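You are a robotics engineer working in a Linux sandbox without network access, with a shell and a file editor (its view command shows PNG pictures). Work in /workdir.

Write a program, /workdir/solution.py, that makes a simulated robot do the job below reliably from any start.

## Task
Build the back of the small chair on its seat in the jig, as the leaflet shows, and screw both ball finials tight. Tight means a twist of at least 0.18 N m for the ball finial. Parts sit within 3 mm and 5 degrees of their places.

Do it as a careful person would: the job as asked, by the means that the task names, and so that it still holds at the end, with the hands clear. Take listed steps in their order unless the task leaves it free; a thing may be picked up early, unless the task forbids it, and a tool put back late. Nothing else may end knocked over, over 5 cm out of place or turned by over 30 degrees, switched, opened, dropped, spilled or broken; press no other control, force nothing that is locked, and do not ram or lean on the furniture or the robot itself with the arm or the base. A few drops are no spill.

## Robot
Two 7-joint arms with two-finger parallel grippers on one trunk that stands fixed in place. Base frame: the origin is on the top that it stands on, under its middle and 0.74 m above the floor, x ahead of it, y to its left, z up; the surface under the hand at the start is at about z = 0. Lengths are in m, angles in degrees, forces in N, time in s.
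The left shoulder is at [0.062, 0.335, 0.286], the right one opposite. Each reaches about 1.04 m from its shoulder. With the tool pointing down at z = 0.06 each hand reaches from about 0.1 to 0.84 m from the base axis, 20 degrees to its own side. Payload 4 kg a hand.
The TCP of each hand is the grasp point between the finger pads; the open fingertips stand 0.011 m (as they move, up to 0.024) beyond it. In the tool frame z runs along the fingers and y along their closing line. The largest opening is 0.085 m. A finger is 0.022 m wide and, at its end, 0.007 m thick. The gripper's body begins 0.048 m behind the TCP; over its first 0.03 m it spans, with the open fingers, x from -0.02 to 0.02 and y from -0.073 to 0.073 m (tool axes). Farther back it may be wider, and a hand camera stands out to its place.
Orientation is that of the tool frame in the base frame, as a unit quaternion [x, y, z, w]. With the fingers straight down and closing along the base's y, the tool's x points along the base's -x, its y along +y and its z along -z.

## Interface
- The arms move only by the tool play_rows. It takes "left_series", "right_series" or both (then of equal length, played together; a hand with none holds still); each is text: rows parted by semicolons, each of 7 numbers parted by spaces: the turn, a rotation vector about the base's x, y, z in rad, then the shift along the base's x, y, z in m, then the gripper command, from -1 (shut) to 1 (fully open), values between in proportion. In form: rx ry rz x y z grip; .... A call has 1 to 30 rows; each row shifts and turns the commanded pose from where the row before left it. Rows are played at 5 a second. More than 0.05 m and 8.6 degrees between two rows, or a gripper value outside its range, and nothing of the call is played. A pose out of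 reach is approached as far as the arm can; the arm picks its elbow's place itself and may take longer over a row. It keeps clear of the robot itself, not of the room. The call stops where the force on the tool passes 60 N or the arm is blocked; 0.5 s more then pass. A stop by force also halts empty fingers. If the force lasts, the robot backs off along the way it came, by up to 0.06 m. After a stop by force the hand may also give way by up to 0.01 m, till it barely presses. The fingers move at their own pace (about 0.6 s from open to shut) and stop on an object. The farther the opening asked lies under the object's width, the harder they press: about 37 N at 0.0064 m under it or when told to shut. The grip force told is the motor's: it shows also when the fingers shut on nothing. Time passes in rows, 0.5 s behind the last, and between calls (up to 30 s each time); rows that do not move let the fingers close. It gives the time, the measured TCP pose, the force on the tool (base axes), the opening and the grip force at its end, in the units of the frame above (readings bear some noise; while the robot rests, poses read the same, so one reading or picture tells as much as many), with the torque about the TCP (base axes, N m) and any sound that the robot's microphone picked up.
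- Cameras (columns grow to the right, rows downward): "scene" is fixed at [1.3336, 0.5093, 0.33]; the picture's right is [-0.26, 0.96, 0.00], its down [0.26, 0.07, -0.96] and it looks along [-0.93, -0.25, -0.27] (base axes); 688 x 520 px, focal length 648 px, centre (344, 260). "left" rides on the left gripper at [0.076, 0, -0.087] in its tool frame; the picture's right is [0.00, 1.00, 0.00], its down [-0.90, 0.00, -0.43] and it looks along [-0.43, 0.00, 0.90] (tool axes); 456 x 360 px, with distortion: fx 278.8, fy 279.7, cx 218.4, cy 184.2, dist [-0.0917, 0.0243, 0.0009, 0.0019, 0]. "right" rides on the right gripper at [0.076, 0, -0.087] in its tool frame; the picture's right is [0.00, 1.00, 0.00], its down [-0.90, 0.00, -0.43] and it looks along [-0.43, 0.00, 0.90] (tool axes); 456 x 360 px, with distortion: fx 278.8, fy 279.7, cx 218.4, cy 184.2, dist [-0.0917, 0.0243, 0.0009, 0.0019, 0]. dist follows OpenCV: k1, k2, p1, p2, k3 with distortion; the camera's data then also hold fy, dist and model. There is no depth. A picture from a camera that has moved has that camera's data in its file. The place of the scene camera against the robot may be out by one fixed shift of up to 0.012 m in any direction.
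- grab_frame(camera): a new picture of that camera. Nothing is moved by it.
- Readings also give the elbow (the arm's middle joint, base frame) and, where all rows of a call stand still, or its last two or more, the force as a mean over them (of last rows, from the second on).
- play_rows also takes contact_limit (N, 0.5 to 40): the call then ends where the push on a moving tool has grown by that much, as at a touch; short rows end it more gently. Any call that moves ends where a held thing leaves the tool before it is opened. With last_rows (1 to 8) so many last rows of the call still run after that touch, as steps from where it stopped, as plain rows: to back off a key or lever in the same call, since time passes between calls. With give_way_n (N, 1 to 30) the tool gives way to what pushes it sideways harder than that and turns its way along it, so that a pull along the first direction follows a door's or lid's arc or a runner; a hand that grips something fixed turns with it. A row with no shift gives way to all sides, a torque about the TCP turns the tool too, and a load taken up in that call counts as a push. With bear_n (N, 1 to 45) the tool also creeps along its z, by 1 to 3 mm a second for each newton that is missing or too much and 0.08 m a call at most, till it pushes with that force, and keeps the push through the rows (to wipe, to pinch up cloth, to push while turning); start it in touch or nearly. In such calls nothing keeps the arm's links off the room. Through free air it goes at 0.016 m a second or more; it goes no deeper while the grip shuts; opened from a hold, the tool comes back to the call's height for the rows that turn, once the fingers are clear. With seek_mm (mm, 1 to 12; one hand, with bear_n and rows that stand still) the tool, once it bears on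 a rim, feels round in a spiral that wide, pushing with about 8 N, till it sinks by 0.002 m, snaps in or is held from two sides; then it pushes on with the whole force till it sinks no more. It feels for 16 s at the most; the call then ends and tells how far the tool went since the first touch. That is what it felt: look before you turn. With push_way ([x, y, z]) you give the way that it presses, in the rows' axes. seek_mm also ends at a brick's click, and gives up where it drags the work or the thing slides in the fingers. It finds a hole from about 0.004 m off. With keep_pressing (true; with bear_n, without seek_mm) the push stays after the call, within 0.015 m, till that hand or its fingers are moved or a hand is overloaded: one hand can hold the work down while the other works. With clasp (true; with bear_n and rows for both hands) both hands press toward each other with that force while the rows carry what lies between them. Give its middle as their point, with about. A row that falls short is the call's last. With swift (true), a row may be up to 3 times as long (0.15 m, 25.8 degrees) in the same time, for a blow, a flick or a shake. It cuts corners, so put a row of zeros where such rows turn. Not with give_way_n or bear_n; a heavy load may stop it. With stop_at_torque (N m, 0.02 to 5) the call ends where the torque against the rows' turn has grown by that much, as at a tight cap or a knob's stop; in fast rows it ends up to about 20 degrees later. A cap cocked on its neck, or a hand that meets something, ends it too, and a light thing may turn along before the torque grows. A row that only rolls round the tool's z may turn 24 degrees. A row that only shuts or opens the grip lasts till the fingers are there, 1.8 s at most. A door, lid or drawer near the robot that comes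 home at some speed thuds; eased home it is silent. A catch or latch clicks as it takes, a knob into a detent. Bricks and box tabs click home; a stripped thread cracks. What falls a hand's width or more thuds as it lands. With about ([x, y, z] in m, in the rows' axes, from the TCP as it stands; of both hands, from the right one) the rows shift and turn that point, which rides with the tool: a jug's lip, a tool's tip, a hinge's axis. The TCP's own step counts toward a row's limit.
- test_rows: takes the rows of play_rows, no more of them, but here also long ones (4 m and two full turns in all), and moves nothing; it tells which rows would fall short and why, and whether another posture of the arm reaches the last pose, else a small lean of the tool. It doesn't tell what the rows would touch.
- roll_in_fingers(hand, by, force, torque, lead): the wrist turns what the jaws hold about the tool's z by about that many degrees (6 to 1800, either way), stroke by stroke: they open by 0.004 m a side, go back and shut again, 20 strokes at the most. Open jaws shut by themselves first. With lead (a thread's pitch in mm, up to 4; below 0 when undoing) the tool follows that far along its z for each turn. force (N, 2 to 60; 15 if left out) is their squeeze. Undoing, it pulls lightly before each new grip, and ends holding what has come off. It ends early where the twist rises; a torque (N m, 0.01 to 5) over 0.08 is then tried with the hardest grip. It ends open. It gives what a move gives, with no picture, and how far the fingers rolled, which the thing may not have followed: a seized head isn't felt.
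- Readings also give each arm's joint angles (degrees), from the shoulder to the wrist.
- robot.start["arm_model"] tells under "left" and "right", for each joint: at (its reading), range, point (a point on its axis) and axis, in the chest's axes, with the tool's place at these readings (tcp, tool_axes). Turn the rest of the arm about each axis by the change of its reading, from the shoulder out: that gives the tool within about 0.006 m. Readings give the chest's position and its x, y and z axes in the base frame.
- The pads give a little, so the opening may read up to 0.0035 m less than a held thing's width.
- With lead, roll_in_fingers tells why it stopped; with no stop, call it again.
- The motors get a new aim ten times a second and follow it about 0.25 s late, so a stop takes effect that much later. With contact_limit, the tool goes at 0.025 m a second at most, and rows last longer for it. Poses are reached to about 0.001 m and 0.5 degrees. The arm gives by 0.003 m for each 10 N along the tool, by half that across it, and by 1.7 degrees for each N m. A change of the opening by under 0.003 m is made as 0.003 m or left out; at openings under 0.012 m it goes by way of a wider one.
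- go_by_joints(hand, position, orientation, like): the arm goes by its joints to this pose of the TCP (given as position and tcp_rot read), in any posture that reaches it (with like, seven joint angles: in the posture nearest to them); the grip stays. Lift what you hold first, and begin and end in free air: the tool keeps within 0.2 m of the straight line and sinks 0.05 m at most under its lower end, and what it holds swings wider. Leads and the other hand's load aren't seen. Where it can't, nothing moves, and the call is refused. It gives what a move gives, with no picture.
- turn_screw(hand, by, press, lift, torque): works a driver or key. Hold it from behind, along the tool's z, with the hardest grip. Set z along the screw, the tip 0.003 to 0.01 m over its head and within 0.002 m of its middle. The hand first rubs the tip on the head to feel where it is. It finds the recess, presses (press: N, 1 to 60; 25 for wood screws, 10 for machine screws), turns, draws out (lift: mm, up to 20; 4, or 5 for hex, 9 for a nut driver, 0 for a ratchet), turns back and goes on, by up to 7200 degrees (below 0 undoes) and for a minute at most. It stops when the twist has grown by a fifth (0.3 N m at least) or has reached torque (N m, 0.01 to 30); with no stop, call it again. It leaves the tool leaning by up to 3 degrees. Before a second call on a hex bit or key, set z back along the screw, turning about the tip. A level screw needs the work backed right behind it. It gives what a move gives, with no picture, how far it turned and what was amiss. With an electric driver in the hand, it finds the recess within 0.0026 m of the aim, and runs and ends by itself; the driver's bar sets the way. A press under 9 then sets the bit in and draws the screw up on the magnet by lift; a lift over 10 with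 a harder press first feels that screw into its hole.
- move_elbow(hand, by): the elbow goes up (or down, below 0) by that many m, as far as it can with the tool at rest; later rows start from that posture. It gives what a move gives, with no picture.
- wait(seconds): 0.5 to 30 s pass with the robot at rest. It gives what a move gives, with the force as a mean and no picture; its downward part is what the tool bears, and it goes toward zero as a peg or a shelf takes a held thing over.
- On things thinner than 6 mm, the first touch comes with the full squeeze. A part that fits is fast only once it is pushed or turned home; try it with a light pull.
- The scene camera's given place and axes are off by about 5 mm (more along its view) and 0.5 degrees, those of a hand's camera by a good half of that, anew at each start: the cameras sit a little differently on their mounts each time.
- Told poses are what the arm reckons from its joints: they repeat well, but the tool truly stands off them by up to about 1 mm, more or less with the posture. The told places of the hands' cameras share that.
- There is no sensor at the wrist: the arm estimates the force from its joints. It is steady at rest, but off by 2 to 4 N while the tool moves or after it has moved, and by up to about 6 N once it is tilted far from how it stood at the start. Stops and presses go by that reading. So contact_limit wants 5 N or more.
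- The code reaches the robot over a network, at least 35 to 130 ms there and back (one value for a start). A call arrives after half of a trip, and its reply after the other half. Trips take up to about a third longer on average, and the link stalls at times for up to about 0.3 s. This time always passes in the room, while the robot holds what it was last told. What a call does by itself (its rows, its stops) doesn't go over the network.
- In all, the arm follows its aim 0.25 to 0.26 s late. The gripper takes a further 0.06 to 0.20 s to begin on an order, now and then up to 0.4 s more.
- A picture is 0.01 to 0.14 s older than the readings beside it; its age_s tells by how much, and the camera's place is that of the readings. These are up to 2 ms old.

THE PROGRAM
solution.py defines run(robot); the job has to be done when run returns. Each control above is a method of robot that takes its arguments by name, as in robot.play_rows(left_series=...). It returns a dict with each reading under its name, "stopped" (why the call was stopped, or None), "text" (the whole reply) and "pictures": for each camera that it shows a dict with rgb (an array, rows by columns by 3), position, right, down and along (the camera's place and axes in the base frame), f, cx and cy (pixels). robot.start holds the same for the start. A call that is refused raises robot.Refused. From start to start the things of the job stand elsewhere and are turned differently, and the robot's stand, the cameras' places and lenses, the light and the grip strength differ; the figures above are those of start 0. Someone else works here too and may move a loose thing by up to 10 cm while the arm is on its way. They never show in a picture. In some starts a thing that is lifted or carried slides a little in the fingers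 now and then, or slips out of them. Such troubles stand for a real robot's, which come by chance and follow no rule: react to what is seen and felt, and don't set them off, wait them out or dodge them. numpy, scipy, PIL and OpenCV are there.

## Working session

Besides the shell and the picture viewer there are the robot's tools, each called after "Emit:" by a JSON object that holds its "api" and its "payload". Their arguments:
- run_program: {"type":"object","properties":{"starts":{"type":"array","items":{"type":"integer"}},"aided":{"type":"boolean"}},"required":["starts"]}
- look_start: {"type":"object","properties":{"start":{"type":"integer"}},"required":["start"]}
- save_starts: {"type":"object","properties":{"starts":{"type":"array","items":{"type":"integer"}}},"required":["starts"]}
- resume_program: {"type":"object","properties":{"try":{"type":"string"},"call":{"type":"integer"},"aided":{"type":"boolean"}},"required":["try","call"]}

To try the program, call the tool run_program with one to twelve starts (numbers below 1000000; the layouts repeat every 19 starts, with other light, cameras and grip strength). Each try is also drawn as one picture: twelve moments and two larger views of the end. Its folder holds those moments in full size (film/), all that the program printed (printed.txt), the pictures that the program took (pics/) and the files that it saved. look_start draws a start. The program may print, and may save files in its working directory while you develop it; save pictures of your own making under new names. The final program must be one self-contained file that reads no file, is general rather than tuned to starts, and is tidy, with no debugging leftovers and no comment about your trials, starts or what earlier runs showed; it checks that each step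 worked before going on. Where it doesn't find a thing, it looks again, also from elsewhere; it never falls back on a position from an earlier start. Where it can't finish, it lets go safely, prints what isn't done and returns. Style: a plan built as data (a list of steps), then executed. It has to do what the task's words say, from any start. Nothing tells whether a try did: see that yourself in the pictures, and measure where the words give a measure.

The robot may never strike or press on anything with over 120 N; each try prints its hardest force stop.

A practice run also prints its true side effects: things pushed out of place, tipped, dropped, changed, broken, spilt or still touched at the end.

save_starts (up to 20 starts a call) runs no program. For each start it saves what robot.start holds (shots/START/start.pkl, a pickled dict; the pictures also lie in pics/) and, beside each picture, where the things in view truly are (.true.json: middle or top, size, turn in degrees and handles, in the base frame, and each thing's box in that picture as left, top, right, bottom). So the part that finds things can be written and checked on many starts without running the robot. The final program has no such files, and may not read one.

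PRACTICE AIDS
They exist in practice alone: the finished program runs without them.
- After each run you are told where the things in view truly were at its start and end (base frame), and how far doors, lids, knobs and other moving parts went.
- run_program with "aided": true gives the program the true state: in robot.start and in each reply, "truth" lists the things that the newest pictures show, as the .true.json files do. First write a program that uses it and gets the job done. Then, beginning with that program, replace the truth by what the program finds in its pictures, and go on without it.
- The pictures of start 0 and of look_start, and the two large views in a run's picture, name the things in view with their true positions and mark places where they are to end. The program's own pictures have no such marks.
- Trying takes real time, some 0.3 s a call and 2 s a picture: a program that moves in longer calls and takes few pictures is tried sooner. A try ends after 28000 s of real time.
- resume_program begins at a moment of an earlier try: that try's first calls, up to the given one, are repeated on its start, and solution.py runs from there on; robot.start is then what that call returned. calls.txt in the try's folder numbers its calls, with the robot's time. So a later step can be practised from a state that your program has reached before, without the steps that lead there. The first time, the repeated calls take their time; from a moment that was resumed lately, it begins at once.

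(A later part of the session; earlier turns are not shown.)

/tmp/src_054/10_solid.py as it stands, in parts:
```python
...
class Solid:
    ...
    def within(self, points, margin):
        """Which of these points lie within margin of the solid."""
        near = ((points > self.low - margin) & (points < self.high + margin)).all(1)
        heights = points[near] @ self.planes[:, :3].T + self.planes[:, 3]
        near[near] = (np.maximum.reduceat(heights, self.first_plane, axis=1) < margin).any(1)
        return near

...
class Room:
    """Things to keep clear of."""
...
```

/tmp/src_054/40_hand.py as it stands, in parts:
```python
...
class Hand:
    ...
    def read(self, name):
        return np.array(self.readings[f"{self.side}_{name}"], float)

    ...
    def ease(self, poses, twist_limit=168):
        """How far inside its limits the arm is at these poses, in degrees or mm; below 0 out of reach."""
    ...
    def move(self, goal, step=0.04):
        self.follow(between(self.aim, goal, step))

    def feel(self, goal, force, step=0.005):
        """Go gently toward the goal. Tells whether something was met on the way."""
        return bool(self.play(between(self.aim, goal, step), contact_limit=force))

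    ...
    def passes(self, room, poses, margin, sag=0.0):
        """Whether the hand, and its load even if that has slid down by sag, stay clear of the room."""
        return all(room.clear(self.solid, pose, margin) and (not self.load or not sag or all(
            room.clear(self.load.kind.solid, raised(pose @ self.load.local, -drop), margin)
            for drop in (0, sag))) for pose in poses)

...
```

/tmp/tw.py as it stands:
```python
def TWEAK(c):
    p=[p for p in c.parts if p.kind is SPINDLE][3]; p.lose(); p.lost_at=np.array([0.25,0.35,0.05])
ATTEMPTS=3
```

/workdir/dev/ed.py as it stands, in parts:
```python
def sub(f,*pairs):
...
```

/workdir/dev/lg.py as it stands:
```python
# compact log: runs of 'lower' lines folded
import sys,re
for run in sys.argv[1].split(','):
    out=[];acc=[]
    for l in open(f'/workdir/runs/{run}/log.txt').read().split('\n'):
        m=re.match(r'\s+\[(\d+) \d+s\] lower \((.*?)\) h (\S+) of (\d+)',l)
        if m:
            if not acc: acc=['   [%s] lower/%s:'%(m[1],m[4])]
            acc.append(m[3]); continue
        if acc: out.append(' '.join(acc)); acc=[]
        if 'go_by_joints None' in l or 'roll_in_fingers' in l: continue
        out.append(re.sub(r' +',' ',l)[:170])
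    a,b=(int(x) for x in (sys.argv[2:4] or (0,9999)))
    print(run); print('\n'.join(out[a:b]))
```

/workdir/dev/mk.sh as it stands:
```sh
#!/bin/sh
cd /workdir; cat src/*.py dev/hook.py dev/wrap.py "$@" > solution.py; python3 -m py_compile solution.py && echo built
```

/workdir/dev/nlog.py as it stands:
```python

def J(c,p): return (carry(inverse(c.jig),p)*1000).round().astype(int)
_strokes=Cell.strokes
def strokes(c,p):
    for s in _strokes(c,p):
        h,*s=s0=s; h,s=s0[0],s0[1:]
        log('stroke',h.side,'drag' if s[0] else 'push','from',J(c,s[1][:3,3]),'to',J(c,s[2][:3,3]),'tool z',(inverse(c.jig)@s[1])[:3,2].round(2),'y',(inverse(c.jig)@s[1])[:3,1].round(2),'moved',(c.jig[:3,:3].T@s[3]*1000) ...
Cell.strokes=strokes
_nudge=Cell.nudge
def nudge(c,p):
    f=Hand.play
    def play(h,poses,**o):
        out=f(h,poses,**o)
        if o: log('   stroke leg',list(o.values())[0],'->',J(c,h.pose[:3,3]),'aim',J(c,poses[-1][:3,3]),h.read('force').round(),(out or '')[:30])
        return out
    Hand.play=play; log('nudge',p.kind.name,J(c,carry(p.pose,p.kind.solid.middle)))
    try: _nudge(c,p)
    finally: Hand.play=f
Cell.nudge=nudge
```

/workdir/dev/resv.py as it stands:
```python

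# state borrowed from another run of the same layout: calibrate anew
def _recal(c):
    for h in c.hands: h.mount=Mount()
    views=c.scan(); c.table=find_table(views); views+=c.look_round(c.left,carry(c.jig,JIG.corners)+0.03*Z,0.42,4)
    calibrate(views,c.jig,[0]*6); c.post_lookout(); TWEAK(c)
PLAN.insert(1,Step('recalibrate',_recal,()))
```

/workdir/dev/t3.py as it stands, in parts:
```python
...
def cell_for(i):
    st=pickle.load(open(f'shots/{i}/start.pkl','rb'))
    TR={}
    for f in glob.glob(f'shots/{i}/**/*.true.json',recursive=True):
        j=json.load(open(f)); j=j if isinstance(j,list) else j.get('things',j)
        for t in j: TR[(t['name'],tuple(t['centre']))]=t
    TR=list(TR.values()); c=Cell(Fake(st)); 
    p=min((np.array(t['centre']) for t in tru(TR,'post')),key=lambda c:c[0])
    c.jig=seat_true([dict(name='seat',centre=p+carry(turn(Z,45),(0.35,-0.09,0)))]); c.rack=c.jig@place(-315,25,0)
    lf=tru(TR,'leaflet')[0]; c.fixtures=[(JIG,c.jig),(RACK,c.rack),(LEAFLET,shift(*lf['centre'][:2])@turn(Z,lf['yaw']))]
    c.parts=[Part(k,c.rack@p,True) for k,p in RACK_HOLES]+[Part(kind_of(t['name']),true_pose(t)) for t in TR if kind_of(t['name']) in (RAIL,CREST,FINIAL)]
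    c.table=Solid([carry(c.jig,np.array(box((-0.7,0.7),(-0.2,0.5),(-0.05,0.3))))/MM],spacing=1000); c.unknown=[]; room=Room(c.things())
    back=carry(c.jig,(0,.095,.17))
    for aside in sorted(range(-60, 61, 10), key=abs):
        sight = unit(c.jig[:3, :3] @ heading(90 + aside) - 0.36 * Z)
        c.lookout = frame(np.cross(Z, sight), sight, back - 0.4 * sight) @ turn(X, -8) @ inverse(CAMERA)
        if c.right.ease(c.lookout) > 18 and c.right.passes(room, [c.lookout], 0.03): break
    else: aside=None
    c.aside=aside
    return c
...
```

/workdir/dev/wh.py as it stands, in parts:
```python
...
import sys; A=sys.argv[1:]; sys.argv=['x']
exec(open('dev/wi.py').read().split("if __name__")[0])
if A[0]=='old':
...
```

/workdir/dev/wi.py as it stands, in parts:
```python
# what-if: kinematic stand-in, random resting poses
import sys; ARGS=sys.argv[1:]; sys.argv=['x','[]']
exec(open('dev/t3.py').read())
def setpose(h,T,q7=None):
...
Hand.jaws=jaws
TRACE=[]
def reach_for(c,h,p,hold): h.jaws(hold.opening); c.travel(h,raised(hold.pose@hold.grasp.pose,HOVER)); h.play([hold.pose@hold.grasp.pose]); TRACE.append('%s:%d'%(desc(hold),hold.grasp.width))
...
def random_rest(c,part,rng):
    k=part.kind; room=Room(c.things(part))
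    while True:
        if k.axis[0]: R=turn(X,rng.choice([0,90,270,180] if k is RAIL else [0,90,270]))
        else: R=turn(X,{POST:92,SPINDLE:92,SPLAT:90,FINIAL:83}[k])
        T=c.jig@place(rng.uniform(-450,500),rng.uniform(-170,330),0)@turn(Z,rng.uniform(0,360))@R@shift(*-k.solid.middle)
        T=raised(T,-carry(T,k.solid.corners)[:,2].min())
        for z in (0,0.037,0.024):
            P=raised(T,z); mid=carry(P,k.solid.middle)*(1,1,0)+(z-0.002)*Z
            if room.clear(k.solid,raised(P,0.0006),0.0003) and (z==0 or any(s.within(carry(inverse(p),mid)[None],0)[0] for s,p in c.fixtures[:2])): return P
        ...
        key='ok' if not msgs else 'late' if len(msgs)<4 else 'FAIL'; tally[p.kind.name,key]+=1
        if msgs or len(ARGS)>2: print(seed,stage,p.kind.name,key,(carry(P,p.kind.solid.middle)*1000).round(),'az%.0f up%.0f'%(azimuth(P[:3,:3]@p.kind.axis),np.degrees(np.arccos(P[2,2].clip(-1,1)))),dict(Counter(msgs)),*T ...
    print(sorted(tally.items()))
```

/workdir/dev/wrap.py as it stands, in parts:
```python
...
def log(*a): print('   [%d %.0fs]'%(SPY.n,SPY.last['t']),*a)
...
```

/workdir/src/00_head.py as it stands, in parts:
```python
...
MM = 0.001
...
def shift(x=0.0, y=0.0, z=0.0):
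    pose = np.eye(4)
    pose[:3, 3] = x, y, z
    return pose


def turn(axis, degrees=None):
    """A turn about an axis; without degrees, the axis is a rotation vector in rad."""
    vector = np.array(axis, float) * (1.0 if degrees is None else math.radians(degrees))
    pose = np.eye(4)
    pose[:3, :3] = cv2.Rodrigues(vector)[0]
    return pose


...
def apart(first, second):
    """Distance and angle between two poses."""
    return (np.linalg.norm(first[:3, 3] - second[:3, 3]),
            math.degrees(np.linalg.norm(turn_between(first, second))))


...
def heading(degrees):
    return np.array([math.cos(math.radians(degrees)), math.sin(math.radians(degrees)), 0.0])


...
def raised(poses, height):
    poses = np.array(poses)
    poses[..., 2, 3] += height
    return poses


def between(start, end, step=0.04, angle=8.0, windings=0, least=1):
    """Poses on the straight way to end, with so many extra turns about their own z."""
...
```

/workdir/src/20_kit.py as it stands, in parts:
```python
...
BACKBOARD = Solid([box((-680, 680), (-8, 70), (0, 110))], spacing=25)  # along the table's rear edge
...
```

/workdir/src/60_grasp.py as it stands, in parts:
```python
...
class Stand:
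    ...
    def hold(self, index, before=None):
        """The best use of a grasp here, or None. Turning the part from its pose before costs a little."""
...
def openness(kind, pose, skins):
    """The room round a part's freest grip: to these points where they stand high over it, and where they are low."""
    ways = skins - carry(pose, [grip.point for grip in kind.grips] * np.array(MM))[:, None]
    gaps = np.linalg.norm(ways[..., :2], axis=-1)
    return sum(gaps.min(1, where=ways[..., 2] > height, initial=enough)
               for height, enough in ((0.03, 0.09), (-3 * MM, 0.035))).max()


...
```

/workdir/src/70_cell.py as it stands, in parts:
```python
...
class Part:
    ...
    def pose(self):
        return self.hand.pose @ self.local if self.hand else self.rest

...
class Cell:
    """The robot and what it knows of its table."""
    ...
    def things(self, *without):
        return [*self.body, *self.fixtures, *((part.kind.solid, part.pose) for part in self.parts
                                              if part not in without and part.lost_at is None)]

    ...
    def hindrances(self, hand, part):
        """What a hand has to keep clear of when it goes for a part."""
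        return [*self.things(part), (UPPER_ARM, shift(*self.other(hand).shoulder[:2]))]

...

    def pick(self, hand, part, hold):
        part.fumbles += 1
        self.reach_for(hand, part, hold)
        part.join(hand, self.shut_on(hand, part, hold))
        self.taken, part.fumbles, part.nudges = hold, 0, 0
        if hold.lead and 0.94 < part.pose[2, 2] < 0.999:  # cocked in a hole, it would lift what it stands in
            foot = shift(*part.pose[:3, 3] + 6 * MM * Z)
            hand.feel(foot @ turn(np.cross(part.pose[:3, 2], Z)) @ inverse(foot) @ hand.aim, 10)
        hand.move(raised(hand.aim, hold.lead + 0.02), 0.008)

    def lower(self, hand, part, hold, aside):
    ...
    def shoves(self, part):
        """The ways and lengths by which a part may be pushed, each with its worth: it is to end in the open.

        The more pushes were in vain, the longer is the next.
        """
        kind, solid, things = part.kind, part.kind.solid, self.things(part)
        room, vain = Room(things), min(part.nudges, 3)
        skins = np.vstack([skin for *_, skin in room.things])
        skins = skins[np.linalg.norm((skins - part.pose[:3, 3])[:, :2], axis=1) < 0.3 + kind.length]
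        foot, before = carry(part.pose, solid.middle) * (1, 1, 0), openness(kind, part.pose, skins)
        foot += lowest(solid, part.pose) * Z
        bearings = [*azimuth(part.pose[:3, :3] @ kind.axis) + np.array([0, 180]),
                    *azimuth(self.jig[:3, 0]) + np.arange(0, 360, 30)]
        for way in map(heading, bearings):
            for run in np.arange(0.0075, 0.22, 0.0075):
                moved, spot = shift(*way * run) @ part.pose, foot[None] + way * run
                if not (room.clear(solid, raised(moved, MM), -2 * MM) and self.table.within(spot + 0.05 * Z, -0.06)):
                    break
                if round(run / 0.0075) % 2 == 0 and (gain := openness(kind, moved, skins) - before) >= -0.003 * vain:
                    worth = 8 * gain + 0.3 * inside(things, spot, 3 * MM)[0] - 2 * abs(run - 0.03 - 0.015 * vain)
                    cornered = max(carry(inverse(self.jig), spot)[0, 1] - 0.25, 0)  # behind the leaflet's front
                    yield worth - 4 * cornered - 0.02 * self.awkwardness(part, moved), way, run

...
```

```bash
cd /workdir; python3 dev/lg.py $(ls runs|tail -1) | cut -c1-220 | tail -60
```

```text
 [145] move_elbow None : [[1.0, 0.0, 0.0], [0.0, 1.0, 0.0], [0.0, 0.0, 1.0]]
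 [163 998s] search spindle [('0.94', 402), ('0.94', 401), ('0.94', 401)]
 [175 1030s] confirm spindle True q0.93 n440 err[ 0.1 0.7 -1.3] tilt89/92
 [175 1030s] nudge spindle [ 28 327 8]
 [175 1030s] stroke left drag from [-22 348 43] to [-22 273 39] tool z [-0. 0.82 -0.57] y [-0. 0.57 0.82] moved [ 0. -75. 0.]
 [180] move_elbow None : [[1.0, 0.0, 0.0], [0.0, 1.0, 0.0], [0.0, 0.0, 1.0]]
 [187] move_elbow None : [[1.0, 0.0, 0.0], [0.0, 1.0, 0.0], [0.0, 0.0, 1.0]]
 [189 1092s] stroke leg 8 -> [-22 348 32] aim [-22 348 12] [-0. -1. -1.] stopped in row 13 (left hand):
 [190 1096s] stroke leg 10 -> [-22 273 19] aim [-22 273 31] [-2. -0. -0.] 
 [205 1112s] confirm spindle False q0.21 n385 err[ 30.2 -37.2 -1.3] tilt89/92
 [208] move_elbow None : [[1.0, 0.0, 0.0], [0.0, 1.0, 0.0], [0.0, 0.0, 1.0]]
 [222 1134s] search spindle [('0.94', 489), ('0.94', 489), ('0.92', 489)]
 [235 1170s] confirm spindle True q0.86 n396 err[-0.2 0.1 -1.3] tilt89/92
 [251 1201s] picked spindle tilt 15 cost 8.6 open 24 width 14.4
 [253] STOP stopped in row 6 (right hand): the held thing left the tool; the commanded pose is now the measured one
 [254 1204s] follow failed 33 goal [0.42 0.09 0.11] [-0. -0. -1.] miss [-210.1 246.5 65.8] 20.5 q [ 62. 62. -26. 59. 14. 53. 129.] [ 62. 54. -27. 51. 11. 68. 129.] min ea
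first spindle: the spindle slipped out of the fingers
 [277 1237s] search spindle [('0.92', 418), ('0.92', 419), ('0.92', 421)]
 [286 1262s] confirm spindle True q0.94 n408 err[-0.4 1.1 -1.3] tilt88/92
 [301 1294s] picked spindle tilt 15 cost 8.8 open 24 width 14.0
 [302] test_rows: right hand would fall short: row 7, 8 (row 7: joint 4 at its end (1 is at the shoulder); short by 0.011 m and 0.0 degrees; another posture of the arm re
 [303] test_rows: right hand would fall short: row 6, 7, 8, 9 (row 6: joint 4 at its end (1 is at the shoulder); short by 0.011 m and 0.0 degrees; another posture of the 
 [305] STOP stopped in row 9 (right hand): the held thing left the tool; the commanded pose is now the measured one
 [306 1299s] follow failed 38 goal [0.41 0.09 0.11] [-0. -0. -1.] miss [-213.4 262.1 126. ] 25.8 q [ 63. 65. -27. 52. 13. 58. 137.] [ 65. 56. -29. 35. 11. 83. 136.] min e
first spindle: the spindle slipped out of the fingers
 [308] move_elbow None : [[1.0, 0.0, 0.0], [0.0, 1.0, 0.0], [0.0, 0.0, 1.0]]
 [330] move_elbow None : [[1.0, 0.0, 0.0], [0.0, 1.0, 0.0], [0.0, 0.0, 1.0]]
 [333] move_elbow None : [[1.0, 0.0, 0.0], [0.0, 1.0, 0.0], [0.0, 0.0, 1.0]]
 [335 1343s] search spindle [('0.88', 525), ('0.88', 526), ('0.88', 523)]
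 [349 1377s] confirm spindle True q0.93 n382 err[ 0.4 0.5 -0.7] tilt88/88
 [349 1377s] nudge spindle [ 42 342 9]
 [349 1377s] stroke right drag from [-14 341 47] to [-59 263 39] tool z [ 0.25 0.43 -0.87] y [-0.43 -0.75 -0.5 ] moved [-45. -78. 0.]
 [364 1428s] stroke leg 8 -> [-14 341 37] aim [-14 340 17] [ 1. 1. -1.] stopped in row 14 (right hand)
 [365 1433s] stroke leg 10 -> [-55 269 22] aim [-59 262 36] [-2. 10. 10.] 
 [383 1459s] confirm spindle False q0.15 n423 err[ 8.8 -61.4 0.3] tilt89/88
 [406 1495s] search spindle [('0.95', 534), ('0.95', 535), ('0.94', 525)]
 [415 1520s] confirm spindle True q0.94 n389 err[-0.2 0.7 -1.3] tilt89/92
 [415 1520s] nudge spindle [ 34 314 8]
 [415 1520s] stroke left drag from [-16 333 43] to [-16 273 39] tool z [-0. 0.82 -0.57] y [-0. 0.57 0.82] moved [ 0. -60. 0.]
 [420 1558s] stroke leg 8 -> [-16 334 32] aim [-16 333 13] [-0. -2. 0.] stopped in row 14 (left hand):
 [421 1561s] stroke leg 10 -> [-16 274 27] aim [-16 273 32] [-0. -1. 0.] 
 [435] move_elbow None : [[1.0, 0.0, 0.0], [0.0, 1.0, 0.0], [0.0, 0.0, 1.0]]
 [437 1578s] confirm spindle False q0.23 n347 err[ 21.3 -27.6 -1.3] tilt89/92
 [444] move_elbow None : [[1.0, 0.0, 0.0], [0.0, 1.0, 0.0], [0.0, 0.0, 1.0]]
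 [459 1608s] search spindle [('0.94', 423), ('0.93', 423), ('0.93', 423)]
 [476 1654s] confirm spindle True q0.90 n362 err[-0.4 -0. -0.1] tilt89/89
 [476 1654s] nudge spindle [ 39 289 9]
 [476 1654s] stroke right drag from [-11 307 47] to [-64 216 43] tool z [ 0. 0. -1.] y [-0.87 0.5 0. ] moved [-52. -91. 0.]
 [486 1705s] stroke leg 8 -> [-12 307 38] aim [-12 308 17] [-0. -0. -0.] stopped in row 14 (right hand)
 [487 1710s] stroke leg 10 -> [-60 223 24] aim [-64 217 37] [-4. 8. 10.] 
 [508 1743s] confirm spindle False q0.12 n435 err[ 21. -89.4 -0.1] tilt90/89
 [526 1765s] search spindle [('0.93', 455), ('0.93', 454), ('0.93', 454)]
 [538 1797s] confirm spindle True q0.91 n374 err[-0. 1. -1.3] tilt90/92
 [557 1826s] picked spindle tilt 22 cost 9.7 open 24 width 13.6
 [559] STOP stopped in row 3 (left hand): the held thing left the tool; the commanded pose is now the measured one
 [560 1828s] follow failed 28 goal [0.42 0.06 0.11] [-0.18 -0.18 -0.97] miss [-210.6 265.4 3.8] 30.3 q [ 18. 30. 10. 141. 1. 30. 151.] [ 18. 17. 11. 138. 3. 47. 149.] min
first spindle: the spindle slipped out of the fingers
not done: first spindle
 [562 1832s] end; cpu 321
```

```bash
cd /workdir; python3 - <<'EOF'
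exec(open('dev/ed.py').read())
sub('src/70_cell.py',
("""        hand.move(raised(hand.aim, hold.lead + 0.02), 0.008)
""","""        if not hold.lead:
            self.draw_out(hand, part)
        hand.move(raised(hand.aim, hold.lead + 0.02), 0.008)
"""),
("""    def pick(self, hand, part, hold):""",'''    def draw_out(self, hand, part):
        """If a part that was just grasped lies under something, pull it out from there."""
        def clear(poses, solid=part.kind.solid, local=part.local):
            return all(room.clear(solid, pose @ local, 3 * MM) for pose in poses)

        room, low, heights = self.room(hand), raised(hand.aim, 8 * MM), np.arange(1, 19) * 0.015
        if clear(raised(low, height) for height in heights):
            return
        for run, bearing in itertools.product(np.arange(0.03, 0.17, 0.02), range(0, 360, 20)):
            path = between(low, shift(*run * heading(bearing)) @ low, 0.01)
            above = [raised(path[-1], height) for height in heights]
            if hand.ease(np.array(path)).min() > 0 and clear(path + above) and hand.passes(room, path + above, MM):
                hand.move(low)
                hand.feel(shift(*0.01 * heading(bearing)) @ path[-1], 10)
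                return

    def pick(self, hand, part, hold):'''))
sub('src/70_cell.py',("""        def clear(poses, solid=part.kind.solid, local=part.local):
            return all(room.clear(solid, pose @ local, 3 * MM) for pose in poses)
""","""        def clear(poses):
            return all(room.clear(part.kind.solid, pose @ part.local, 2 * MM) for pose in poses)
"""))
open('dev/nlog.py','a').write('''
_draw=Cell.draw_out
def draw_out(c,h,p):
    a=h.aim; _draw(c,h,p)
    if apart(a,h.aim)[0]>0.005: log('drawn out',p.kind.name,J(c,a[:3,3]),'->',J(c,h.pose[:3,3]))
Cell.draw_out=draw_out
''')
EOF
cat src/*.py | awk 'length>120'; python3 dev/res.py 043_start163 330 1 dev/nlog.py dev/resv.py /tmp/tw.py
```

```text
built
resume at call 327
```

Emit:
{"api": "resume_program", "payload": {"try": "054_start182", "call": 411, "aided": true}}

```text
start 182: the program ran to its end; ended at 1118 s after 245 calls; force stops 0; side effects: none; picture: runs/059_start182/film.png
truly, at the start (base frame, m): chair post middle [0.12, -0.05, 0.123], turned 45.0 degrees; chair post middle [0.17, 0.0, 0.123], turned 45.0 degrees; lower back rail middle [0.583, 0.304, 0.01], turned 130.0 degrees; turned spindle middle [0.144, -0.117, 0.084], turned 45.0 degrees; turned spindle middle [0.175, -0.086, 0.084], turned 45.0 degrees; turned spindle middle [0.206, -0.055, 0.084], turned 45.0 degrees; turned spindle middle [0.238, -0.024, 0.084], turned 45.0 degrees; vase splat middle [0.24, -0.12, 0.084], turned 45.0 degrees; arched crest rail middle [0.644, 0.36, 0.023], turned 135.0 degrees; ball finial middle [0.737, 0.349, 0.013], turned 124.0 degrees; ball finial middle [0.43, 0.356, 0.013], turned -52.0 degrees; leaflet middle [0.371, 0.561, 0.133], turned 55.0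 degrees; small chair seat middle [0.431, 0.134, 0.025], turned 45.0 degrees
truly, at the end (base frame, m): chair post middle [0.276, 0.113, 0.136], turned 45.0 degrees; chair post middle [0.452, 0.29, 0.136], turned 45.0 degrees; lower back rail middle [0.364, 0.201, 0.081], turned 45.0 degrees; turned spindle middle [0.144, -0.117, 0.084], turned 45.0 degrees; turned spindle middle [0.175, -0.086, 0.084], turned 45.0 degrees; turned spindle middle [0.206, -0.055, 0.084], turned 45.0 degrees; turned spindle middle [0.426, 0.263, 0.151], turned 120.0 degrees; vase splat middle [0.24, -0.12, 0.084], turned 45.0 degrees; arched crest rail middle [0.644, 0.36, 0.023], turned 135.0 degrees; ball finial middle [0.737, 0.349, 0.013], turned 124.0 degrees; ball finial middle [0.43, 0.356, 0.013], turned -52.0 degrees; small chair seat middle [0.431, 0.134, 0.025], turned 45.0 degrees; leaflet middle [0.372, 0.561, 0.133], turned 55.0 degrees
```

```bash
cd /workdir; python3 dev/lg.py $(ls runs|tail -1) | grep -v move_elbow | cut -c1-220 | tail -60
```

```text
059_start182
done: restore
 [83 837s] jig [431.9 133.7 0. ] yaw 45.10 rack [-315. 25. 0.] 45.06 lost []
 [83 837s] left [0.3 1.7 2.2] [ 0.25 0.03 -0.07] cast 0.03
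 [83 837s] right [ 1.4 -0.5 4.1] [-0.04 -0.01 0.19] cast 0.00
done: recalibrate
 [102 863s] search spindle [('0.91', 500), ('0.91', 500), ('0.90', 501)]
 [116 904s] confirm spindle True q0.89 n407 err[-0.3 -0.2 -0.6] tilt90/90
 [116 904s] nudge spindle [ 19 355 8]
 [116 904s] stroke left drag from [-26 384 39] to [-26 294 35] tool z [-0. 0.82 -0.57] y [-0. 0.57 0.82] moved [ 0. -90. 0.]
 [127 951s] stroke leg 8 -> [-25 385 32] aim [-25 384 9] [-0. -3. -1.] stopped in row 13 (left hand):
 [128 955s] stroke leg 10 -> [-26 298 25] aim [-25 294 31] [-4. 3. 10.] 
 [143 970s] confirm spindle True q0.92 n419 err[ 0.6 -0.5 0.7] tilt90/90
 [154 995s] drawn out spindle [-46 296 29] -> [-60 311 37]
 [155 996s] picked spindle tilt 0 cost 3.3 open 37 width 14.4
 [156] test_rows: right hand would fall short: row 2, 3, 4, 5 (row 2: the arm would meet the other arm; short by 0.048 m and 0.0 degrees; another posture of the arm reach
 [157] test_rows: right hand would fall short: row 2, 3, 4, 5, 6 (row 2: the arm would meet the other arm; short by 0.024 m and 0.0 degrees; another posture of the arm re
 [158] test_rows: right hand would fall short: row 2, 3, 4, 5, 6 (row 2: the arm would meet the other arm; short by 0.024 m and 0.0 degrees; another posture of the arm re
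 [159] test_rows: right hand would fall short: row 2, 3, 4, 5 (row 2: the arm would meet the other arm; short by 0.048 m and 0.0 degrees; another posture of the arm reach
 [160] test_rows: right hand would fall short: row 2, 3, 4, 5, 6 (row 2: the arm would meet the other arm; short by 0.024 m and 0.0 degrees; another posture of the arm re
 [161] test_rows: right hand would fall short: row 2, 3, 4, 5, 6 (row 2: the arm would meet the other arm; short by 0.024 m and 0.0 degrees; another posture of the arm re
 [162] test_rows: right hand would fall short: row 2, 3, 4, 5, 6 (row 2: the arm would meet the other arm; short by 0.024 m and 0.0 degrees; another posture of the arm re
 [163] test_rows: right hand would fall short: row 2, 3, 4, 5 (row 2: the arm would meet the other arm; short by 0.048 m and 0.0 degrees; another posture of the arm reach
 [164] test_rows: right hand would fall short: row 2, 3, 4, 5 (row 2: the arm would meet the other arm; short by 0.048 m and 0.0 degrees; another posture of the arm reach
 [165] test_rows: right hand would fall short: row 2, 3, 4, 5 (row 2: the arm would meet the other arm; short by 0.047 m and 0.0 degrees; another posture of the arm reach
 [166] test_rows: right hand would fall short: row 2, 3, 4, 5, 6 (row 2: the arm would meet the other arm; short by 0.024 m and 0.0 degrees; another posture of the arm re
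 [167] test_rows: right hand would fall short: row 2, 3, 4, 5 (row 2: the arm would meet the other arm; short by 0.024 m and 0.0 degrees; another posture of the arm reach
 [168] test_rows: right hand would fall short: row 2, 3, 4, 5 (row 2: the arm would meet the other arm; short by 0.048 m and 0.0 degrees; another posture of the arm reach
 [169] test_rows: right hand would fall short: row 2, 3, 4, 5 (row 2: the arm would meet the other arm; short by 0.048 m and 0.0 degrees; another posture of the arm reach
 [170] test_rows: right hand would fall short: row 2, 3, 4, 5 (row 2: the arm would meet the other arm; short by 0.024 m and 0.0 degrees; another posture of the arm reach
 [171] test_rows: right hand would fall short: row 2, 3, 4, 5 (row 2: the arm would meet the other arm; short by 0.047 m and 0.0 degrees; another posture of the arm reach
 [172] test_rows: right hand would fall short: row 2, 3, 4, 5, 8 (row 2: the arm would meet the other arm; short by 0.048 m and 0.0 degrees; another posture of the arm re
 [173] test_rows: right hand would fall short: row 2, 3, 4, 5, 6, 8, 9 (row 2: the arm would meet the other arm; short by 0.024 m and 0.0 degrees; another posture of the 
 [174] test_rows: right hand would fall short: row 2, 3, 4, 5 (row 2: the arm would meet the other arm; short by 0.048 m and 0.0 degrees; another posture of the arm reach
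 [175] test_rows: right hand would fall short: row 2, 3, 4 (row 2: the arm would meet the other arm; short by 0.045 m and 0.0 degrees; another posture of the arm reaches 
 [176] test_rows: right hand would fall short: row 3, 4, 5 (row 3: the arm would meet the other arm; short by 0.024 m and 0.0 degrees; another posture of the arm reaches 
 [177] test_rows: right hand would fall short: row 2, 3, 4, 5 (row 2: the arm would meet the other arm; short by 0.024 m and 0.0 degrees; another posture of the arm reach
 [178] test_rows: right hand would fall short: row 2, 3, 4, 5 (row 2: the arm would meet the other arm; short by 0.047 m and 0.0 degrees; another posture of the arm reach
 [179] test_rows: right hand would fall short: row 2, 3, 4, 5 (row 2: the arm would meet the other arm; short by 0.048 m and 0.0 degrees; another posture of the arm reach
   [188] lower/0: -0.7
 [208 1060s] confirm spindle True q0.81 n438 err[ 0. -0.3 -0.3] tilt92/92
 [218 1075s] picked spindle tilt 47 cost 3.8 open 34 width 11.6
 [228 1090s] watch q0.66 n246 seen [ 1.3 1.4 -1.8] 0.0 err[ 0.1 -0.3 0.2] tilt1/0
   [232] lower/12: 12.3 -0.0
 [242 1112s] inspect q0.74 n239 off [ 0.6 -3.3 0.3] err[ 1.1 0.6 -3.8] tilt0/0
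done: first spindle
 [245 1118s] end; cpu 69
```

```bash
cd /workdir; python3 - <<'EOF'
exec(open('dev/ed.py').read())
sub('src/70_cell.py',("""        room, low, heights = self.room(hand), raised(hand.aim, 8 * MM), np.arange(1, 19) * 0.015
""","""        room, low, heights = Room(self.hindrances(hand, part)), raised(hand.aim, 8 * MM), np.arange(1, 19) * 0.015
"""))
sub('dev/t3.py',("@turn(Z,lf['yaw']))]","@turn(Z,lf['yaw'])),(BACKBOARD,c.jig@shift(y=0.51))]"))
sub('dev/wi.py',("rng.uniform(-170,330)","rng.uniform(*YS)"),("TRACE=[]","""TRACE=[]; YS=eval(os.environ.get('YS','-170,330'))
_strokes=Cell.strokes
def strokes(c,p):
    for s in _strokes(c,p): TRACE.append('%s%s%s'%(s[0].side[0],'PD'[s[1]],(c.jig[:3,:3].T@s[4]*1000).round().astype(int)[:2])); yield s
Cell.strokes=strokes
_draw=Cell.draw_out
def draw_out(c,h,p):
    a=h.aim; _draw(c,h,p); room=Room(c.things(p))
    if apart(a,h.aim)[0]>0.005: TRACE.append('OUT%.0f'%(1000*apart(a,h.aim)[0]))
    if not all(room.clear(p.kind.solid,raised(p.pose,z),0) for z in np.arange(0.02,0.28,0.01)): TRACE.append('ROOFED')
Cell.draw_out=draw_out"""),("import sys; ARGS","import sys,os; ARGS"),
("if msgs or len(ARGS)>2:","if msgs or len(ARGS)>2 or any(t[:3] in ('OUT','ROO') or t[1] in 'PD' for t in TRACE):"))
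EOF
export OMP_NUM_THREADS=1; (timeout 560 python3 dev/wi.py "[5,7,8,10,2]" "0,120" > /tmp/w1.txt 2>&1 &) ; YS=200,490 timeout 560 python3 dev/wi.py "[5,7,8,10,2]" "200,260" > /tmp/w2.txt 2>&1; cut -c1-260 /tmp/w1.txt; echo; cut -c1-260 /tmp/w2.txt
```

```text
11 7 spindle ok [-328.   80.   32.] az127 up92 {} t2 c1.2:12 OUT41 >t0 c1.3 t60 c5.8:12 >t30 c5.9 16s
16 7 spindle ok [89. 45. 45.] az-56 up92 {} t32 c2.6:12 OUT41 >t60 c6.2 t0 c0.0:12 >t0 c0.0 3s
20 5 spindle ok [46. 35. 45.] az-64 up92 {} t32 c2.7:12 OUT41 >t60 c6.7 0s

207 8 splat ok [-188.  343.    4.] az-132 up90 {} t0 c1.8:40 OUT41 >t0 c2.0 t60 c6.7:40 >t30 c4.8 4s
208 10 finial FAIL [ 70. 469.  13.] az-166 up83 {'ay to grasp the finial': 4} 8s
210 5 spindle ok [-59. 334.   8.] az-158 up92 {} lD[-45 -78] t32 c2.5:12 >t60 c7.0 22s
214 2 post FAIL [335. 460.  11.] az-168 up92 {' way to grasp the post': 4} 2s
228 10 finial FAIL [-70. 479.  13.] az-51 up83 {'ay to grasp the finial': 4} 7s
230 5 spindle ok [-442.  350.    8.] az-121 up92 {} t2 c2.1:17 OUT41 >t0 c1.3 t45 c3.0:12 >t45 c4.3 17s
232 8 splat ok [-194.  306.    4.] az10 up90 {} t0 c2.8:48 OUT41 >t0 c2.8 t60 c6.9:40 >t30 c4.8 3s
239 2 post FAIL [-60. 458.  11.] az0 up92 {' way to grasp the post': 4} 1s
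244 2 post ok [-362.  329.   11.] az32 up92 {} t2 c3.7:17 OUT41 >t0 c1.9 t45 c3.2:24 >t45 c3.7 28s
247 8 splat ok [ 37. 419.   4.] az-88 up90 {} rD[ -98 -169] t0 c1.3:56 >t0 c1.9 t60 c6.9:40 >t30 c4.8 12s
249 2 post ok [-437.  299.   11.] az-26 up92 {} t13 c1.4:24 OUT41 >t15 c0.5 t45 c3.2:24 >t45 c3.7 8s
252 8 splat ok [ 93. 329.   4.] az111 up90 {} rD[-45 -78] t30 c3.8:40 >t30 c3.7 t60 c6.7:40 >t30 c4.8 12s
255 5 spindle FAIL [-320.  474.    8.] az-14 up92 {'y to grasp the spindle': 4} 4s
257 8 splat ok [-406.  319.    4.] az69 up90 {} t0 c2.7:40 OUT41 >t0 c2.2 t60 c6.6:40 >t30 c4.8 16s
[(('finial', 'FAIL'), 2), (('finial', 'ok'), 10), (('post', 'FAIL'), 2), (('post', 'ok'), 10), (('spindle', 'FAIL'), 1), (('spindle', 'ok'), 23), (('splat', 'ok'), 12)]
```

```bash
cd /workdir; cat /tmp/w1.txt | cut -c1-260; python3 - <<'EOF'
exec(open('dev/ed.py').read())
sub('src/70_cell.py',(("                if not (room.clear(solid, raised(moved, MM), -2 * MM) and","                    worth = 8"),
"""                if not room.clear(solid, raised(moved, MM), -2 * MM):
                    break
                if (round(run / 0.0075) % 2 == 0 and self.table.within(spot + 0.05 * Z, -0.06)
                        and (gain := openness(kind, moved, skins) - before) >= -0.003 * vain):
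"""))
EOF
export OMP_NUM_THREADS=1; sleep 100; cat /tmp/w1.txt | cut -c1-260; for s in 208 214 228 239 255; do YS=200,490 timeout 300 python3 dev/wi.py "[5,7,8,10,2]" "$s,$s+1" | head -1 | cut -c1-250; done
```

```text
11 7 spindle ok [-328.   80.   32.] az127 up92 {} t2 c1.2:12 OUT41 >t0 c1.3 t60 c5.8:12 >t30 c5.9 16s
16 7 spindle ok [89. 45. 45.] az-56 up92 {} t32 c2.6:12 OUT41 >t60 c6.2 t0 c0.0:12 >t0 c0.0 3s
20 5 spindle ok [46. 35. 45.] az-64 up92 {} t32 c2.7:12 OUT41 >t60 c6.7 0s
11 7 spindle ok [-328.   80.   32.] az127 up92 {} t2 c1.2:12 OUT41 >t0 c1.3 t60 c5.8:12 >t30 c5.9 16s
16 7 spindle ok [89. 45. 45.] az-56 up92 {} t32 c2.6:12 OUT41 >t60 c6.2 t0 c0.0:12 >t0 c0.0 3s
20 5 spindle ok [46. 35. 45.] az-64 up92 {} t32 c2.7:12 OUT41 >t60 c6.7 0s
208 10 finial ok [ 70. 469.  13.] az-166 up83 {} rD[-105 -182] t27 c5.8:27 >t15 c1.6 t45 c2.5:27 >t45 c3.2 19s
214 2 post ok [335. 460.  11.] az-168 up92 {} lD[-117  -25] t13 c4.5:17 >t15 c2.0 t45 c3.2:24 >t45 c4.3 11s
228 10 finial FAIL [-70. 479.  13.] az-51 up83 {'ay to grasp the finial': 4} 42s
239 2 post FAIL [-60. 458.  11.] az0 up92 {' way to grasp the post': 4} 2s
255 5 spindle ok [-320.  474.    8.] az-14 up92 {} rD[   0 -210] t47 c4.1:12 >t45 c4.4 t0 c0.0:12 >t0 c0.2 15s
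```

```bash
cd /workdir; for f in runs/*/log.txt; do n=$(grep -c "nudge" $f); [ $n -gt 0 ] && echo "$(dirname $f | cut -d/ -f2) $n $(ls $(dirname $f) | grep -c states) | $(grep nudge $f | head -3 | sed 's/  */ /g' | cut -c1-70 | tr '\n' ';')"; done; cat dev/lg.py; sed -n 1,58p dev/wrap.py | cut -c1-200 | grep -n "SPY\|def snap" | head
```

```text
035_start110 4 1 |  [903 1513s] nudged crest rail [-1 46 60] -> [29 46 60]; [924 1556s] nudged crest rail [23 46 60] -> [83 46 60]; [1005 1699s] nudged crest rail [ 6 47 60] -> [36 47 60];
035_start116 1 1 |  [676 1153s] nudged splat [-382 -121 4] -> [-412 -121 4];
039_start132 2 1 |  [148 290s] nudged post [-341 51 33] -> [-311 51 33]; [167 323s] nudged post [-324 51 33] -> [-294 51 33];
039_start133 5 1 |  [465 906s] nudged spindle [239 245 8] -> [180 256 8]; [484 948s] nudged spindle [190 252 8] -> [ 72 273 8]; [955 1786s] nudged splat [290 102 5] -> [290 72 5];
039_start134 14 1 |  [128 270s] nudged post [-262 139 22] -> [-262 199 22]; [1076 2036s] nudged splat [-358 -58 27] -> [-332 -73 27]; [1127 2110s] nudged splat [-343 -64 27] -> [-370 -49 27];
039_start136 1 1 |  [1182 2068s] nudged splat [ -2 -19 41] -> [-32 -19 41];
039_start137 6 1 |  [1061 1854s] nudged crest rail [ 0 50 60] -> [59 48 60]; [1089 1907s] nudged crest rail [53 48 60] -> [23 48 60]; [1108 1945s] nudged crest rail [33 48 60] -> [ 3 49 60];
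039_start138 8 1 |  [295 590s] nudged lower rail [197 -45 15] -> [197 15 15]; [314 619s] nudged lower rail [197 7 15] -> [197 -23 15]; [334 655s] nudged lower rail [198 -15 15] -> [198 15 15];
039_start142 2 1 |  [747 1303s] nudged splat [-313 9 29] -> [-343 6 29]; [834 1358s] nudged splat [-335 7 29] -> [-350 33 29];
043_start162 33 1 |  [271 440s] nudged post [-92 104 46] -> [-105 97 46]; [300 486s] nudged post [-92 104 46] -> [-100 117 46]; [324 515s] nudged post [-100 111 44] -> [-87 118 44];
043_start166 5 1 |  [1056 1791s] nudged splat [-262 -90 18] -> [-247 -90 18]; [1112 1864s] nudged splat [-257 -92 17] -> [-257 -122 17]; [1170 1947s] nudged splat [-257 -93 17] -> [-257 -108 17];
043_start170 1 1 |  [145 270s] nudged post [-202 -41 10] -> [-204 -71 10];
044_start162 2 1 |  [36 430s] nudge post [-92 105 45]; [58 462s] nudge post [-92 104 45];
045_start162 1 1 |  [33 1388s] nudge lower rail [209 -73 30];
046_start166 2 1 |  [30 1775s] nudge splat [-262 -90 18]; [57 1811s] nudge splat [-256 -93 17];
048_start169 12 1 |  [30 1300s] nudge spindle [-321 165 8]; [40 1312s] nudge spindle [-321 165 8]; [74 1383s] nudge spindle [-321 165 8];
050_start169 13 1 |  [30 1302s] nudge spindle [-321 164 8]; [82 1399s] nudge spindle [-305 184 8]; [94 1433s] nudge spindle [-305 183 8];
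051_start162 3 1 |  [26 3203s] nudge spindle [-319 131 8]; [76 3281s] nudge spindle [-321 132 8]; [96 3320s] nudge spindle [-248 131 8];
052_start170 1 1 |  [39 248s] nudge post [-202 -41 10];
055_start182 6 1 |  [116 900s] nudge spindle [ 19 355 9]; [143 953s] nudge spindle [ 19 355 8]; [175 1013s] nudge spindle [ 19 355 8];
056_start182 3 1 |  [115 899s] nudge spindle [ 19 355 9]; [180 1041s] nudge spindle [ 19 356 8]; [241 1178s] nudge spindle [ 20 358 8];
057_start182 6 1 |  [118 902s] nudge spindle [ 19 355 9]; [198 978s] nudge spindle [ 19 355 9]; [268 1148s] nudge spindle [ 31 374 9];
058_start182 5 1 |  [115 900s] nudge spindle [ 19 355 8]; [175 1030s] nudge spindle [ 28 327 8]; [349 1377s] nudge spindle [ 42 342 9];
059_start182 1 1 |  [116 904s] nudge spindle [ 19 355 8];
# compact log: runs of 'lower' lines folded
import sys,re
for run in sys.argv[1].split(','):
    out=[];acc=[]
    for l in open(f'/workdir/runs/{run}/log.txt').read().split('\n'):
        m=re.match(r'\s+\[(\d+) \d+s\] lower \((.*?)\) h (\S+) of (\d+)',l)
        if m:
            if not acc: acc=['   [%s] lower/%s:'%(m[1],m[4])]
            acc.append(m[3]); continue
        if acc: out.append(' '.join(acc)); acc=[]
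        if 'go_by_joints None' in l or 'roll_in_fingers' in l: continue
        out.append(re.sub(r' +',' ',l)[:170])
    a,b=(int(x) for x in (sys.argv[2:4] or (0,9999)))
    print(run); print('\n'.join(out[a:b]))
8:    for t in SPY.truth or []:
13:def log(*a): print('   [%d %.0fs]'%(SPY.n,SPY.last['t']),*a)
57:def snap(c,*a):
```

```bash
cd /workdir; dev/mk.sh dev/inj2.py dev/nlog.py; rm -rf /tmp/src_060; cp -r src /tmp/src_060; df -h /workdir | tail -1
```

```text
built
/dev/vda        252G   11G   71G  14% /
```

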